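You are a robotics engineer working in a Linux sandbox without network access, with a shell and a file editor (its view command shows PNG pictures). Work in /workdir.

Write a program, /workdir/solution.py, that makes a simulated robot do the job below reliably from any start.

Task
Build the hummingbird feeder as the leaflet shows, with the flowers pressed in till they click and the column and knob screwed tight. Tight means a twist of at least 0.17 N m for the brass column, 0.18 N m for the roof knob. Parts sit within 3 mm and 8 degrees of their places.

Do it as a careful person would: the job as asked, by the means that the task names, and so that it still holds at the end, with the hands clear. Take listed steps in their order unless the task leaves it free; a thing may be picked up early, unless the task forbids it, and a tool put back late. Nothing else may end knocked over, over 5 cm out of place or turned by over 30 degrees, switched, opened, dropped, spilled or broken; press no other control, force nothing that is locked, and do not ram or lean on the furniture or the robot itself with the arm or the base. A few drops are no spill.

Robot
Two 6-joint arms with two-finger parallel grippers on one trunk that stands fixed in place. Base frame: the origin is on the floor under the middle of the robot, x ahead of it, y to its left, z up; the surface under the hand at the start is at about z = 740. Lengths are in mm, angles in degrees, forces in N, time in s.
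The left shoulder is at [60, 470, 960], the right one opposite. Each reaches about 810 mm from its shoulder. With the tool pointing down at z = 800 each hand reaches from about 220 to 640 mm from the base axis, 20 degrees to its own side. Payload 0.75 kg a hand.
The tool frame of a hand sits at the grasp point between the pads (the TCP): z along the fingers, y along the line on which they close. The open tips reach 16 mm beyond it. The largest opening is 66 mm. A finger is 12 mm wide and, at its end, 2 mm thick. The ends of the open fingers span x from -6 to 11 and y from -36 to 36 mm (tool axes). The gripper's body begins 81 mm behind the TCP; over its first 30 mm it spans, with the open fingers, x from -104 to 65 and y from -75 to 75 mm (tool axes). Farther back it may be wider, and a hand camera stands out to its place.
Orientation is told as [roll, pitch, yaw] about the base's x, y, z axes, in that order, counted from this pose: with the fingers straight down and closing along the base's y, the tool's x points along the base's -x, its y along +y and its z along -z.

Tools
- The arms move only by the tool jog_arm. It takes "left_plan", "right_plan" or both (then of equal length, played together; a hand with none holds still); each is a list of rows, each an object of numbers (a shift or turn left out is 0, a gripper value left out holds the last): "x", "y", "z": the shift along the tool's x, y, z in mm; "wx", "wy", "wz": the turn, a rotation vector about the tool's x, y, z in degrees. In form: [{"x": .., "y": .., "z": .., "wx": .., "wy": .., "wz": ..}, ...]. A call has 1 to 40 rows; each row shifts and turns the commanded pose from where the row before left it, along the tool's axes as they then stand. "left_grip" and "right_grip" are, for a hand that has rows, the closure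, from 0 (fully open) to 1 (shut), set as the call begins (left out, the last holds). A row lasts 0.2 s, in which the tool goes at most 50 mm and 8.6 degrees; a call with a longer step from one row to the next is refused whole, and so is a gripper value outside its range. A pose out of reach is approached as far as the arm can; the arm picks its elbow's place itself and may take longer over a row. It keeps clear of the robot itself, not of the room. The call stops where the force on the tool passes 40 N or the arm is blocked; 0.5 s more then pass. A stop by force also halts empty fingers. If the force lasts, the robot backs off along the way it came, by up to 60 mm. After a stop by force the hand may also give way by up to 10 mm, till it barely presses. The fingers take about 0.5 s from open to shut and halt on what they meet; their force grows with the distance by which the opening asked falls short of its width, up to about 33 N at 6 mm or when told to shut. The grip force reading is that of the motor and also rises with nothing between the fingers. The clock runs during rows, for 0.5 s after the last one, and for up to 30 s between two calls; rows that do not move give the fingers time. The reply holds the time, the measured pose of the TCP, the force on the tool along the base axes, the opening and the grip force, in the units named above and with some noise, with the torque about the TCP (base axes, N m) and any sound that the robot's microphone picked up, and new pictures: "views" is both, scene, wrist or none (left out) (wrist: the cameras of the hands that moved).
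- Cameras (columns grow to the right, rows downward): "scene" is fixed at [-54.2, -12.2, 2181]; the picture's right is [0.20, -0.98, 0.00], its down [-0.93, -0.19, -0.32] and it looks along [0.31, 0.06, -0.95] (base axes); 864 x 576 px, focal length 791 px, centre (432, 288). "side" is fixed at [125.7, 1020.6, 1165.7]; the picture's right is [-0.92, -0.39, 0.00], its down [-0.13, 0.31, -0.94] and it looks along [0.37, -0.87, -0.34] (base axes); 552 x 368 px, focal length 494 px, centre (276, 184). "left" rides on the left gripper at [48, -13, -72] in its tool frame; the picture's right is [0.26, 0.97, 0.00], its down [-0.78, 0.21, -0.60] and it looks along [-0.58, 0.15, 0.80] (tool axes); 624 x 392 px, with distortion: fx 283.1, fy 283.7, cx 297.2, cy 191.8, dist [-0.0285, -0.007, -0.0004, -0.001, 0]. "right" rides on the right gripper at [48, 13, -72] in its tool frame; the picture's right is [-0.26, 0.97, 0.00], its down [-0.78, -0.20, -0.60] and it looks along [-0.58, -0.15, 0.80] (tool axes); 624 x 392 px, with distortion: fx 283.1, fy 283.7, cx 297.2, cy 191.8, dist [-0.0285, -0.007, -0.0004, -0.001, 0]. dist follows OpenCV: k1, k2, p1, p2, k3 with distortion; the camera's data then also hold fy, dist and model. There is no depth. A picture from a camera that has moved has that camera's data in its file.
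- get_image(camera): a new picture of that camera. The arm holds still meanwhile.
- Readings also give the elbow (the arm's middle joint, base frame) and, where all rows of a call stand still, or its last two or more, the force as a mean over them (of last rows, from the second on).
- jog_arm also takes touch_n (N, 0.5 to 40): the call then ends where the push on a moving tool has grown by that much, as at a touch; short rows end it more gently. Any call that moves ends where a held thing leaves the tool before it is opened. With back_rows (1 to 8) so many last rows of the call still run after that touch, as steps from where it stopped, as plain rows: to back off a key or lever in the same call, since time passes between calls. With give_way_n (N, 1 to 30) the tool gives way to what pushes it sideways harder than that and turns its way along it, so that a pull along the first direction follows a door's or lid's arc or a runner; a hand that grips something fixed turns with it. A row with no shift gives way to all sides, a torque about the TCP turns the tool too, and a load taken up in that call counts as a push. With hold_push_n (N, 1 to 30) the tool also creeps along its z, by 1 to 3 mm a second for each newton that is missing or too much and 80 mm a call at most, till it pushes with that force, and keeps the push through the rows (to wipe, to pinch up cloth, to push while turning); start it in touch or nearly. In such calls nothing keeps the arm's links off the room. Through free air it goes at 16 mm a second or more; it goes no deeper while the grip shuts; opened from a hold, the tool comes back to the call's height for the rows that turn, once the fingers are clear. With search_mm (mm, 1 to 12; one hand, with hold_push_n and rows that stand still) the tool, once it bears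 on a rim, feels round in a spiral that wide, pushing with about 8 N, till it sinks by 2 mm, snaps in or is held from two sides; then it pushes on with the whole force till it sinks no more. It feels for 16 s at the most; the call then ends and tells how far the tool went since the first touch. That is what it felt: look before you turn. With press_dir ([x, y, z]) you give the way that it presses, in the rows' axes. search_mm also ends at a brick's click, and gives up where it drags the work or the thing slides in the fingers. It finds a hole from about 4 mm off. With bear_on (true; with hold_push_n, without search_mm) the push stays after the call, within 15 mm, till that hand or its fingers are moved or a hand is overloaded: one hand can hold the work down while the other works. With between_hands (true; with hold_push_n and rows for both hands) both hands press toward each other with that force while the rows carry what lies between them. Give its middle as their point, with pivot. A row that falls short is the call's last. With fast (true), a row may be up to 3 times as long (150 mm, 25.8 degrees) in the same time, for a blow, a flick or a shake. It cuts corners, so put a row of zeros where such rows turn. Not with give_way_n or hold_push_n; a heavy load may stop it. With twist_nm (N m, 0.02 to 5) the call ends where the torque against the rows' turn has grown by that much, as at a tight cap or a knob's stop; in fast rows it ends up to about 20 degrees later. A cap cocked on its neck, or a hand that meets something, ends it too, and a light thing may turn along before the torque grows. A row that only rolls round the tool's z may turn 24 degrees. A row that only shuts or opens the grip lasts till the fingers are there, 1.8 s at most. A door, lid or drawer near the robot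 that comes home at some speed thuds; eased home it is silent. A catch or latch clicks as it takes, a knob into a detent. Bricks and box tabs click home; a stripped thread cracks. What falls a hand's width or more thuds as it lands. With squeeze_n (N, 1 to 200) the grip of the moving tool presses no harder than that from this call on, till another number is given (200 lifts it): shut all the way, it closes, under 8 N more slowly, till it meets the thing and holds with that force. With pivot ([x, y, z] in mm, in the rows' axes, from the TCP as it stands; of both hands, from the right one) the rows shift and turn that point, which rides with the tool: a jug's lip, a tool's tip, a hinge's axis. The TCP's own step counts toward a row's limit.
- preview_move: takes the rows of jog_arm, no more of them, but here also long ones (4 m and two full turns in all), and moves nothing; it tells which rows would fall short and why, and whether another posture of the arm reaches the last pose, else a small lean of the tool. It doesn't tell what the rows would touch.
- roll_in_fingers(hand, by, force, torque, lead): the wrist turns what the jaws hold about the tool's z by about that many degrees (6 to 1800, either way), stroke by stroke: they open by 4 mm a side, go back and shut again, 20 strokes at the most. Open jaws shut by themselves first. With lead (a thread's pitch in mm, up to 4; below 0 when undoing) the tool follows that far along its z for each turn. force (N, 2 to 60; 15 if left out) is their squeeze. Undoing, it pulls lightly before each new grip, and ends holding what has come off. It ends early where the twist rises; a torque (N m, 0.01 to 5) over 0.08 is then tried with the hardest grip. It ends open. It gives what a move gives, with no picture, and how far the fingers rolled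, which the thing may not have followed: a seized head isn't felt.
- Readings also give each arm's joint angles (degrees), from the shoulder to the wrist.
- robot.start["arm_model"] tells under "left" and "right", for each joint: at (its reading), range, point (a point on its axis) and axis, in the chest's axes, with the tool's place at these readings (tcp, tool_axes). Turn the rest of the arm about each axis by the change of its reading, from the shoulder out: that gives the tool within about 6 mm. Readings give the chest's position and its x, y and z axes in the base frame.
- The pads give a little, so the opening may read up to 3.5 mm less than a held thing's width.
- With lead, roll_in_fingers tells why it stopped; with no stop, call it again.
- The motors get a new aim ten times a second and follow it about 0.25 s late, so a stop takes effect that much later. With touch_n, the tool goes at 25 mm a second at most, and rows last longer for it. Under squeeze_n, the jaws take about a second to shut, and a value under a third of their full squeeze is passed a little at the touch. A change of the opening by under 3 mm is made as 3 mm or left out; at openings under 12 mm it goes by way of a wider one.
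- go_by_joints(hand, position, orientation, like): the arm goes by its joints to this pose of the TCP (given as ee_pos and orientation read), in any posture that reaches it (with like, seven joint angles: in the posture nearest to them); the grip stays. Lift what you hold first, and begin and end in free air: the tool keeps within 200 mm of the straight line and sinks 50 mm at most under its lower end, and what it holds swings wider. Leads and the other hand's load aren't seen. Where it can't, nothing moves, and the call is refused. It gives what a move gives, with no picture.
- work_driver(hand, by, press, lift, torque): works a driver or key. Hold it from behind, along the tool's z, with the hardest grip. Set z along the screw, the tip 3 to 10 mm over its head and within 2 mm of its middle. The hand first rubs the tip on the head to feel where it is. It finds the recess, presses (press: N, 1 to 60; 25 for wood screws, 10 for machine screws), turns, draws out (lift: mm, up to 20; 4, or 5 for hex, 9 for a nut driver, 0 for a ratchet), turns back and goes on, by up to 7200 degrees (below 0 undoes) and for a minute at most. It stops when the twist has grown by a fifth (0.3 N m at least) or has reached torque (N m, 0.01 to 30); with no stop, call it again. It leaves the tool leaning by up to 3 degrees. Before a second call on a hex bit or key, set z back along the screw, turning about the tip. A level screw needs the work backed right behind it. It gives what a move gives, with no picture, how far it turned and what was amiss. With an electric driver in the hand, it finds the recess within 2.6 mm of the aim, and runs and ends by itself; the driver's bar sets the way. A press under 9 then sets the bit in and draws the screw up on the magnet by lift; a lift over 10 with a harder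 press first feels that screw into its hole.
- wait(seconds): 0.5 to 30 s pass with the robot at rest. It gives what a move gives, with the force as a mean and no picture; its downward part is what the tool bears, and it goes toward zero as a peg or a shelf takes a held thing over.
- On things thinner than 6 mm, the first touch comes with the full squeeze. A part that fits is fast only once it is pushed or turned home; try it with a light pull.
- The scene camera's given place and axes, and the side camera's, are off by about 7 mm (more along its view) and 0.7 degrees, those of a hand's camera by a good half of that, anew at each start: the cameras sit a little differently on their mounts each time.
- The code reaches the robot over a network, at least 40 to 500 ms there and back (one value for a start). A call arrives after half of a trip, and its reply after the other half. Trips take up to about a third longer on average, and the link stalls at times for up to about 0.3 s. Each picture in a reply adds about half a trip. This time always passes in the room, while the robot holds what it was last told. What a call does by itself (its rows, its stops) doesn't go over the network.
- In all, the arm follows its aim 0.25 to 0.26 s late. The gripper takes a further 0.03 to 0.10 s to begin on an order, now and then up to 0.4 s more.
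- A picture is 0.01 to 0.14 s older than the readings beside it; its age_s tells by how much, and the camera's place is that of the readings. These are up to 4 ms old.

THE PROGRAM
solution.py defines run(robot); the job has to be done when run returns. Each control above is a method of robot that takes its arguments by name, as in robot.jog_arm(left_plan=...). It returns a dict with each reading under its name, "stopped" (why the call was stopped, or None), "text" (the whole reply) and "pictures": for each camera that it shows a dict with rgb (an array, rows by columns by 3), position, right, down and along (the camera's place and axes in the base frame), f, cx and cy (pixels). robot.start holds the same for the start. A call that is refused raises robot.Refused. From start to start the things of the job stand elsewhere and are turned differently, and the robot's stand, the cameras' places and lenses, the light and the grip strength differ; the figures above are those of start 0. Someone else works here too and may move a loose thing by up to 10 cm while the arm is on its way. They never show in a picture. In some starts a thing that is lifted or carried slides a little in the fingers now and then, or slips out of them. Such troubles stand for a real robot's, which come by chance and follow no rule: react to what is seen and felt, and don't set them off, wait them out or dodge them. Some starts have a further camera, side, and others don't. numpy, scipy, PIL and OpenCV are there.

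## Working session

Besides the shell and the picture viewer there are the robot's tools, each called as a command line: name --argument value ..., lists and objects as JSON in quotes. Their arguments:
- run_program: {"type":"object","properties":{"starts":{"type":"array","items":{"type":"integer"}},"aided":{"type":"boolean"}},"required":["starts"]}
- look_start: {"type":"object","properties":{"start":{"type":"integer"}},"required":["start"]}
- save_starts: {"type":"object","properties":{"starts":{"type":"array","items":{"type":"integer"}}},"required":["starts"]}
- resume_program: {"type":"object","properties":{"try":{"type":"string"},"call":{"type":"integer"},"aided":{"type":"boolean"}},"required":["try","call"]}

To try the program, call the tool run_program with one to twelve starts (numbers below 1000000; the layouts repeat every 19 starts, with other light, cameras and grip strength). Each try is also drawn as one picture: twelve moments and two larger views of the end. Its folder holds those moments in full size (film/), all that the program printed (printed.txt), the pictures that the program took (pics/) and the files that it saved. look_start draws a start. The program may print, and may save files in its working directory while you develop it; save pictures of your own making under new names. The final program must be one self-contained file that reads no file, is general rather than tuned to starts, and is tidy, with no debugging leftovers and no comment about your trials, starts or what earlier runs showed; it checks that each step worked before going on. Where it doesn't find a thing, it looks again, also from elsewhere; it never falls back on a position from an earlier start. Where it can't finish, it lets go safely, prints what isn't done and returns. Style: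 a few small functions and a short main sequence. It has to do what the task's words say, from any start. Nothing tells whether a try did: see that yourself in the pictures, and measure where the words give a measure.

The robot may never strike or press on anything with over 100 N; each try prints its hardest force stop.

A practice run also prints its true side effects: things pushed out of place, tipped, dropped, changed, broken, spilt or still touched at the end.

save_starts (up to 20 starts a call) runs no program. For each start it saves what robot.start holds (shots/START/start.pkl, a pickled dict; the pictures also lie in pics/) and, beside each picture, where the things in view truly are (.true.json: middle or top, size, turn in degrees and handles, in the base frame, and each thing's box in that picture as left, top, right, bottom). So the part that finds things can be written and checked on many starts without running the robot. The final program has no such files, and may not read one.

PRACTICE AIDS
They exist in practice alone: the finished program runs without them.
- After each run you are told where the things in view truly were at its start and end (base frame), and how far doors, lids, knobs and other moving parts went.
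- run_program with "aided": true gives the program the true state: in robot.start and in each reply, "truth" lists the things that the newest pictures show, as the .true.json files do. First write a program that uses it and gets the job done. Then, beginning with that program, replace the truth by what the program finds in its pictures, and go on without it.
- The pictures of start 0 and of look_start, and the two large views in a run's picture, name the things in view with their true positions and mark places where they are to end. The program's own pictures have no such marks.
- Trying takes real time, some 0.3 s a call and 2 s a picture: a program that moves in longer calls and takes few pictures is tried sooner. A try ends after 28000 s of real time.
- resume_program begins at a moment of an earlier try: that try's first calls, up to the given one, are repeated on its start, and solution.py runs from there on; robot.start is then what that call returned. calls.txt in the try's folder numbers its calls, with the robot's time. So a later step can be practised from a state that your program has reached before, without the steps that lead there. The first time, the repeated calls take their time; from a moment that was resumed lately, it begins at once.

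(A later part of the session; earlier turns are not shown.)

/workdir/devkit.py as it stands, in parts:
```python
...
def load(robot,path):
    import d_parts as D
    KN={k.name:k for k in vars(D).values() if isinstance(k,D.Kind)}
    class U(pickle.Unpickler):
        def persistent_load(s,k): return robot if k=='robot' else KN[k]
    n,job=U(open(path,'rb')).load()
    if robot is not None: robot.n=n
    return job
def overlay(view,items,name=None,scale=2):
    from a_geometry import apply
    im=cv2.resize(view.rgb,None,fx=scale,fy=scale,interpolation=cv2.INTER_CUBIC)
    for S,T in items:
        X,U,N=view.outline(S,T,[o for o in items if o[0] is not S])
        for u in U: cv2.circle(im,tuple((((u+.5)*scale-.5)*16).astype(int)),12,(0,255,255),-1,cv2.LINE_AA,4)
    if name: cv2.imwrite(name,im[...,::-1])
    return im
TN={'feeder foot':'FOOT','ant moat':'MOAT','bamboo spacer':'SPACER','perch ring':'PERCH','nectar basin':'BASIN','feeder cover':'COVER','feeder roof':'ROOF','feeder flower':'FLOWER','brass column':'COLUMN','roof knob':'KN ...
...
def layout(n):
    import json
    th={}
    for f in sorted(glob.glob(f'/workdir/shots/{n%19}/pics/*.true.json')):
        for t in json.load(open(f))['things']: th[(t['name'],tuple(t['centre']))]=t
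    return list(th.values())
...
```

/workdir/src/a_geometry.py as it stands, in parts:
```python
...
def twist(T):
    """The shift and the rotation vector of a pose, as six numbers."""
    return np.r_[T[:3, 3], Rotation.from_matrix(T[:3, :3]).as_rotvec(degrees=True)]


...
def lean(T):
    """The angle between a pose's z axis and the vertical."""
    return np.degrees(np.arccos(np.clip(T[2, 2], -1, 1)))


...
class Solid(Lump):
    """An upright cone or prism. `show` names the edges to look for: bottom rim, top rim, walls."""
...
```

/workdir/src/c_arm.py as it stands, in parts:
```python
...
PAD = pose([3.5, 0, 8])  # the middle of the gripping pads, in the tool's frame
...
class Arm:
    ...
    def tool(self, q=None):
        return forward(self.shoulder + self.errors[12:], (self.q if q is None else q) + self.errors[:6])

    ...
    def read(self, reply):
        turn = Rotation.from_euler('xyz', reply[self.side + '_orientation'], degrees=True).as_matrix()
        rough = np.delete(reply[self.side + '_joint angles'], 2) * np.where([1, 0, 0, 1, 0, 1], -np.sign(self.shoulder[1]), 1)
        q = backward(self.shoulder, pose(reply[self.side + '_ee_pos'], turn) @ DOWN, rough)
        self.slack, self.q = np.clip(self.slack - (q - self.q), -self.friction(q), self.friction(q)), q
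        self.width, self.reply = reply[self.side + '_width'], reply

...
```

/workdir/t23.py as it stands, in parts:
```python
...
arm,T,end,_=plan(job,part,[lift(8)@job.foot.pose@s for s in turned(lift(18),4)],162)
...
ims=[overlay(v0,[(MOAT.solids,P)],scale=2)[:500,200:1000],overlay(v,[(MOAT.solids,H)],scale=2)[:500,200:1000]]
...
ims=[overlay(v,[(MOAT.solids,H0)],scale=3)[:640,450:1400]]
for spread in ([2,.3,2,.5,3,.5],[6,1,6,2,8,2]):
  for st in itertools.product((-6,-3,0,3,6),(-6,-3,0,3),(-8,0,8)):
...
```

View /workdir/v/m.png

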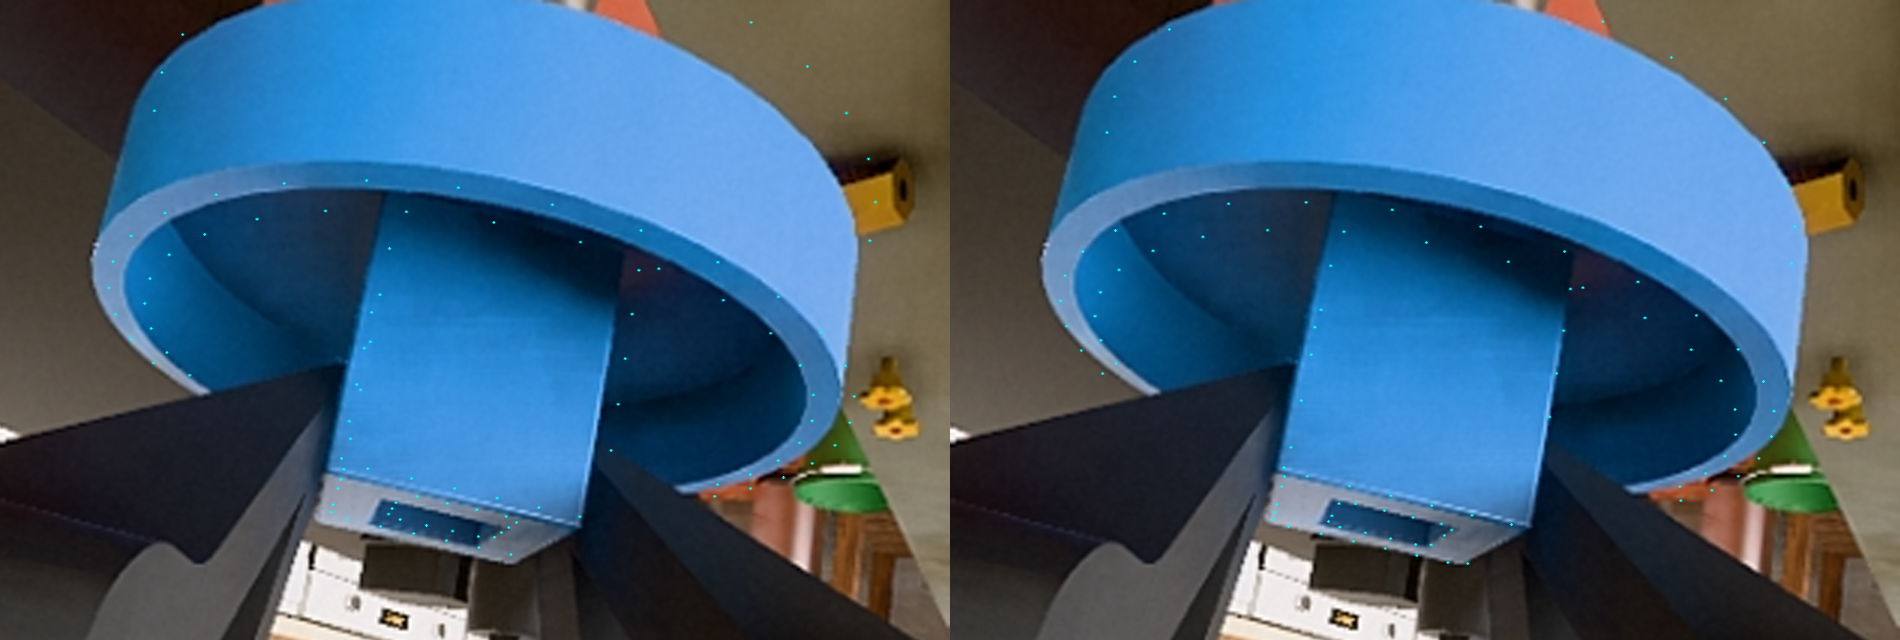

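```bash
cd /workdir && python - <<'E'
s=open('t23.py').read()
s=s[:s.index('for spread in')]+'''
R=[]
for st in itertools.product((-3,0,3),(-3,0,3),(-3,0,3),(-4,0,4),(-4,0,4)):
    s,H=fit(MOAT.solids,H0,pad,[v],[6,4,6,5,8,5],start=np.array([st[0],st[1],st[2],st[3],0,st[4]],float),sigmas=(6,4,3,2,1.5,1,1))
    R.append((s,twist(inv(pad)@H@inv(hold)@PAD).round(1),H))
R.sort(key=first);print(*[(round(r[0],2),r[1]) for r in R[-4:]],sep='\\n');best=R[-1][2]
ims.append(overlay(v,[(MOAT.solids,best)],scale=3)[:640,450:1400])
cv2.imwrite('v/m.png',np.hstack(ims)[...,::-1])
print(arm.errors)
print({(t['name'],tuple(t['size'])) for n in range(19) for t in layout(n) if t['name'] in TN and t['tilt']<5})
'''
open('t23.py','w').write(s)
E
python t23.py; grep -A3 -E "plan .* left" runs/043_start4/log.txt | grep -E "plan|hold" | cut -c1-100 | head -30
```

```text
  plan ant moat left tilt 45 final [365. 107. 766.] cost 25 here 9
0.6955134519044136
0.440241749332155 [-3.83 -0.44  2.18 -0.2   0.42  0.12]
(np.float64(0.59), array([ 0.7, -1.7, -0.2, -0.3, -0.6, -0. ]))
(np.float64(0.6), array([ 0.6, -1.7, -0. , -0.4, -0.8,  0. ]))
(np.float64(0.6), array([ 0.6, -1.7, -0. , -0.4, -0.7,  0.1]))
(np.float64(0.6), array([ 0.6, -1.7, -0. , -0.4, -0.7,  0.1]))
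[ 0.09  0.17 -0.18  1.22  1.26  0.84 -0.87  1.85 -4.09 -0.43  0.43  0.15 -3.8  -1.51 -0.4 ]
{('nectar basin', (122.0, 122.0, 28.0)), ('roof knob', (29.0, 29.0, 30.0)), ('feeder roof', (136.0, 136.0, 34.0)), ('ant moat', (80.0, 80.0, 34.0)), ('feeder cover', (126.0, 126.0, 20.0)), ('feeder foot', (120.0, 120.0, 169.0)), ('bamboo spacer', (30.0, 30.0, 34.0)), ('perch ring', (156.0, 156.0, 20.0)), ('feeder flower', (28.0, 28.0, 27.0))}
  plan flower left tilt 0 final [452. 310. 740.] cost 0 here 0
  hold [-0.81  0.21  1.45 -0.08  0.86  0.19] 0.75 26.2
  plan foot left tilt 30 final [368. 110. 740.] cost 6 here 1
  track [-0.94  0.13  0.18 -0.04  0.14  0.24] other hold  top [-0.   0.   0.1  0.4] [0.72]
  plan ant moat left tilt 45 final [365. 107. 766.] cost 25 here 9
  hold [-3.15 -0.23  3.25 -0.    0.35  0.03] 0.41 25.1
  plan ant moat left tilt 45 final [365. 105. 765.] cost 21 here 5
  plan ant moat left tilt 45 final [365. 105. 765.] cost 46 here 30
  hold [-1.68 -0.23  4.68 -0.11  0.7   0.03] 0.42 25.1
  plan perch ring left tilt 0 final [366. 107. 834.] cost 0 here 0
  plan basin left tilt 0 final [365. 104. 853.] cost 0 here 0
  plan basin left tilt 0 final [365. 105. 853.] cost 0 here 0
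  hold [ 0.2  -0.18 -0.87 -0.03  0.11 -0.4 ] 0.73 25.1
  plan flower left tilt 0 final [396. 138. 876.] cost 0 here 0
  hold [ 0.15 -0.91  1.13 -0.17  1.37 -0.06] 0.72 26.2
```

View /workdir/v/m.png

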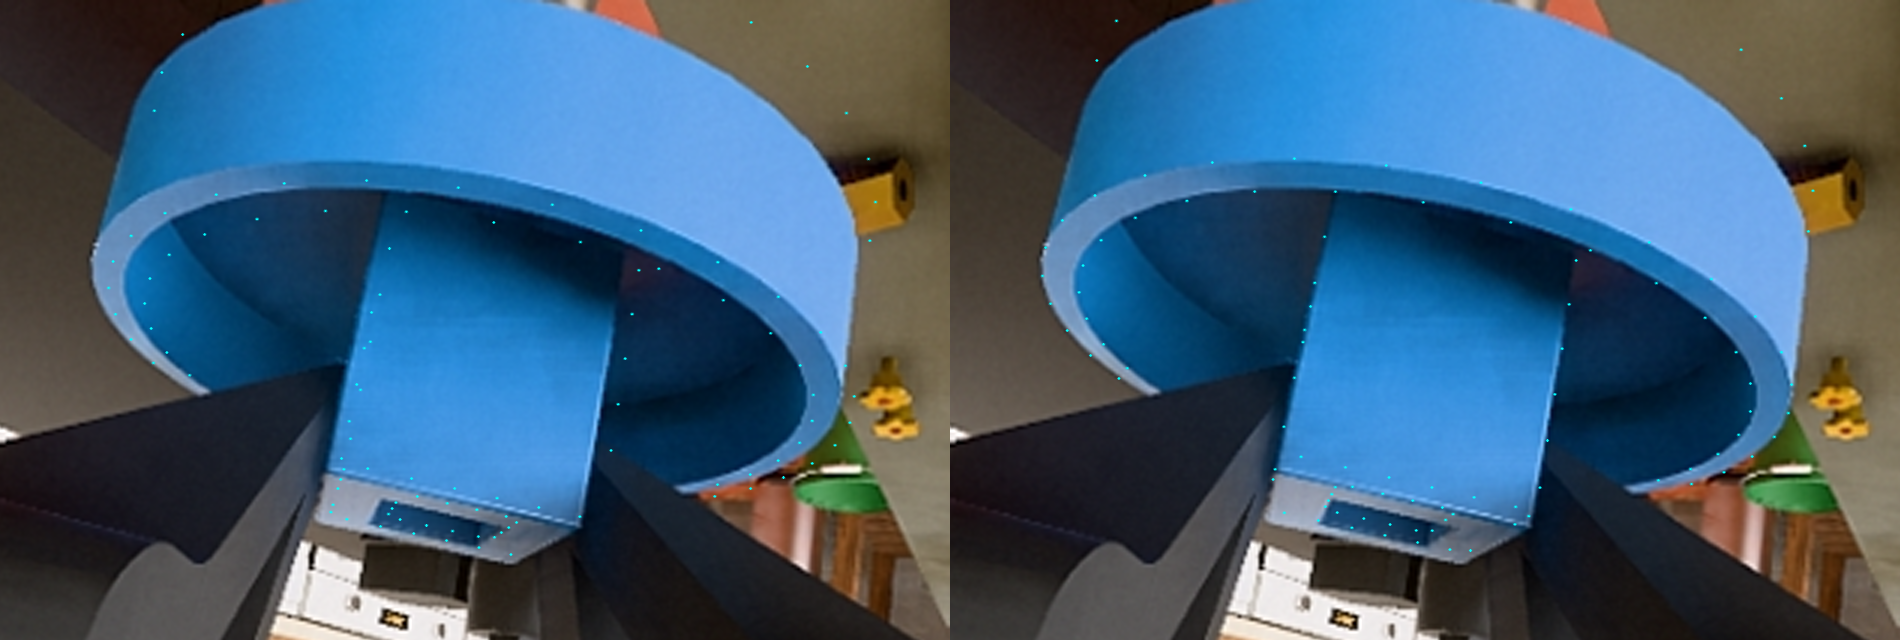

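```bash
cd /workdir && cat > t24.py <<'E'
from devkit import *
from h_build import *
import d_parts as DP
def held(k):
    out=[]
    for f in sorted(glob.glob(f'runs/04[123]*/state_{k}.pkl')):
        job=load(None,f);v=job.shots[0]
        if len(job.shots)==3 and v.arm.hold is not None: out.append((f[5:16],v,v.tool@v.arm.hold))
    return out
SP=[4,1.5,4,1,4,1]
def best(solids,v,H,wide=False):
    pad=v.tool@PAD
    starts=[np.array([a,b,c,0,0,0.]) for a in(-3,0,3) for b in (-1.5,0,1.5) for c in(-3,0,3)] if wide else [0]
    return max((fit(solids,H,pad,[v],SP,start=s,sigmas=(4,3,2,1.5,1,1)) for s in starts),key=first)
def tune(k,make,p,names):
    V=held(k);p=np.array(p,float)
    for it in range(2):
        V=[(n,v,best(make(*p),v,H,True)[1]) for n,v,H in V]
        sc=lambda p:np.mean([best(make(*p),v,H)[0] for n,v,H in V])
        cur=sc(p);print('start',round(cur,3))
        for step in ((1.5,.7) if it==0 else (.6,.3)):
            for j in range(len(p)):
                for d in (1,-1):
                    while True:
                        q=p.copy();q[j]+=d*step;s=sc(q)
                        if s<=cur+.001: break
                        p,cur=q,s
            print(dict(zip(names,p.round(1).tolist())),round(cur,3),flush=True)
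    for n,v,H in V:
        s,T=best(make(*p),v,H);print(n,v.arm.side,round(s,2),(inv(v.tool@PAD)@T)[:3,3].round(1),round(lean(T),1))
    return V,make(*p)
if __name__=='__main__':
    mk=lambda rb,r,h,w,a,hole:[Solid(rb,0,r,h,'bt',hole=Solid(r-w,4,r-w,h,'t')),Solid(a,4,a,34,'tw',4,hole=Solid(hole,-1,hole,34,'t',4))]
    V,S=tune(2,mk,[40,40,18,3.5,13,6.5],'rb r h w a hole'.split())
    ims=[overlay(v,[(S,best(S,v,H)[1])],scale=2)[:440,300:950] for n,v,H in V[-6:]]
    cv2.imwrite('v/m.png',np.vstack([np.hstack(ims[:3]),np.hstack(ims[3:])])[...,::-1])
E
time python t24.py
```

```text
start 0.756
{'rb': 40.0, 'r': 40.0, 'h': 18.0, 'w': 3.5, 'a': 13.0, 'hole': 6.5} 0.756
{'rb': 40.0, 'r': 40.0, 'h': 18.0, 'w': 3.5, 'a': 13.0, 'hole': 6.5} 0.756
start 0.755
{'rb': 40.0, 'r': 40.0, 'h': 18.0, 'w': 2.9, 'a': 13.0, 'hole': 6.5} 0.763
{'rb': 40.0, 'r': 40.0, 'h': 18.0, 'w': 3.2, 'a': 13.0, 'hole': 6.5} 0.802
041_start14 left 0.79 [18.7  0.1 18.7] 0.6
041_start16 left 0.82 [19.4  0.2 19.1] 0.9
041_start2/ left 0.78 [15.6  0.3 18.8] 0.6
041_start3/ left 0.75 [19.3  0.  18.4] 0.9
041_start5/ left 0.8 [20.7  0.8 19.1] 0.9
041_start6/ left 0.8 [17.   0.1 19.4] 1.3
041_start7/ left 0.81 [21.8 -0.2 19.5] 0.4
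042_start1/ left 0.83 [18.7  0.3 17.2] 1.3
042_start16 left 0.81 [18.5  0.2 18.1] 1.0
042_start3/ left 0.75 [18.   0.1 18.9] 0.4
042_start6/ left 0.81 [14.3  0.1 21.1] 0.9
042_start7/ left 0.8 [19.  -0.2 19.8] 1.3
043_start4/ left 0.83 [18.9  0.3 23. ] 1.3
043_start6/ left 0.81 [19.2  0.2 21.5] 3.4
043_start7/ left 0.83 [17.8 -0.9 23.4] 1.5
043_start8/ left 0.8 [18.3  0.1 24.6] 3.7
real	0m17.127s
user	0m17.069s
sys	0m0.172s
```

View /workdir/v/m.png

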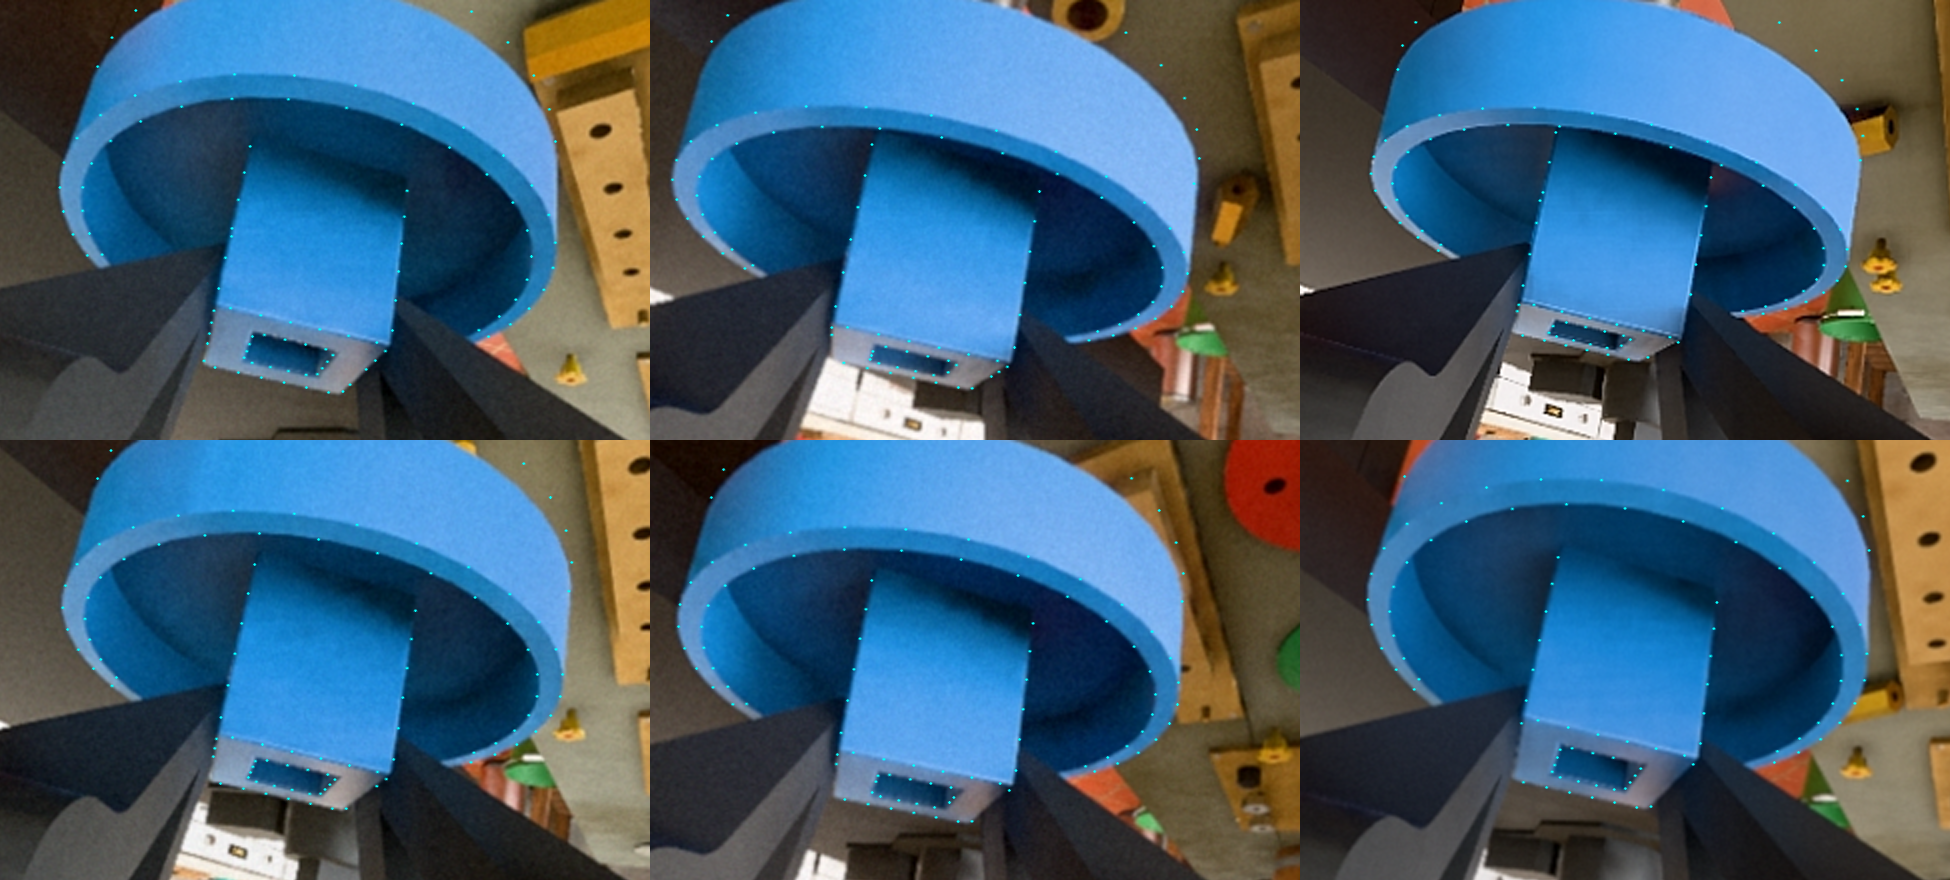

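```bash
cd /workdir; ls; wc -l src/*.py
```

```text
__pycache__
arm.py
core.py
dev.py
devkit.py
dump.py
ed.py
exp.py
fn.sh
geo.py
gfit.py
lg.sh
lib0.py
mont.py
old
pics
plot.py
pv.py
runs
shots
solution.py
src
start0
sw.py
t1.py
t10.py
t11.py
t12.py
t13.py
t14.py
t15.py
t16.py
t17.py
t18.py
t19.py
t2.py
t20.py
t21.py
t22.py
t23.py
t24.py
t3.py
t4.py
t5.py
t6.py
t7.py
t8.py
t9.py
v
  196 src/a_geometry.py
  268 src/b_vision.py
  195 src/c_arm.py
   86 src/d_parts.py
  177 src/d_search.py
  198 src/e_paths.py
  208 src/f_job.py
  225 src/g_steps.py
  184 src/h_build.py
 1737 total
```

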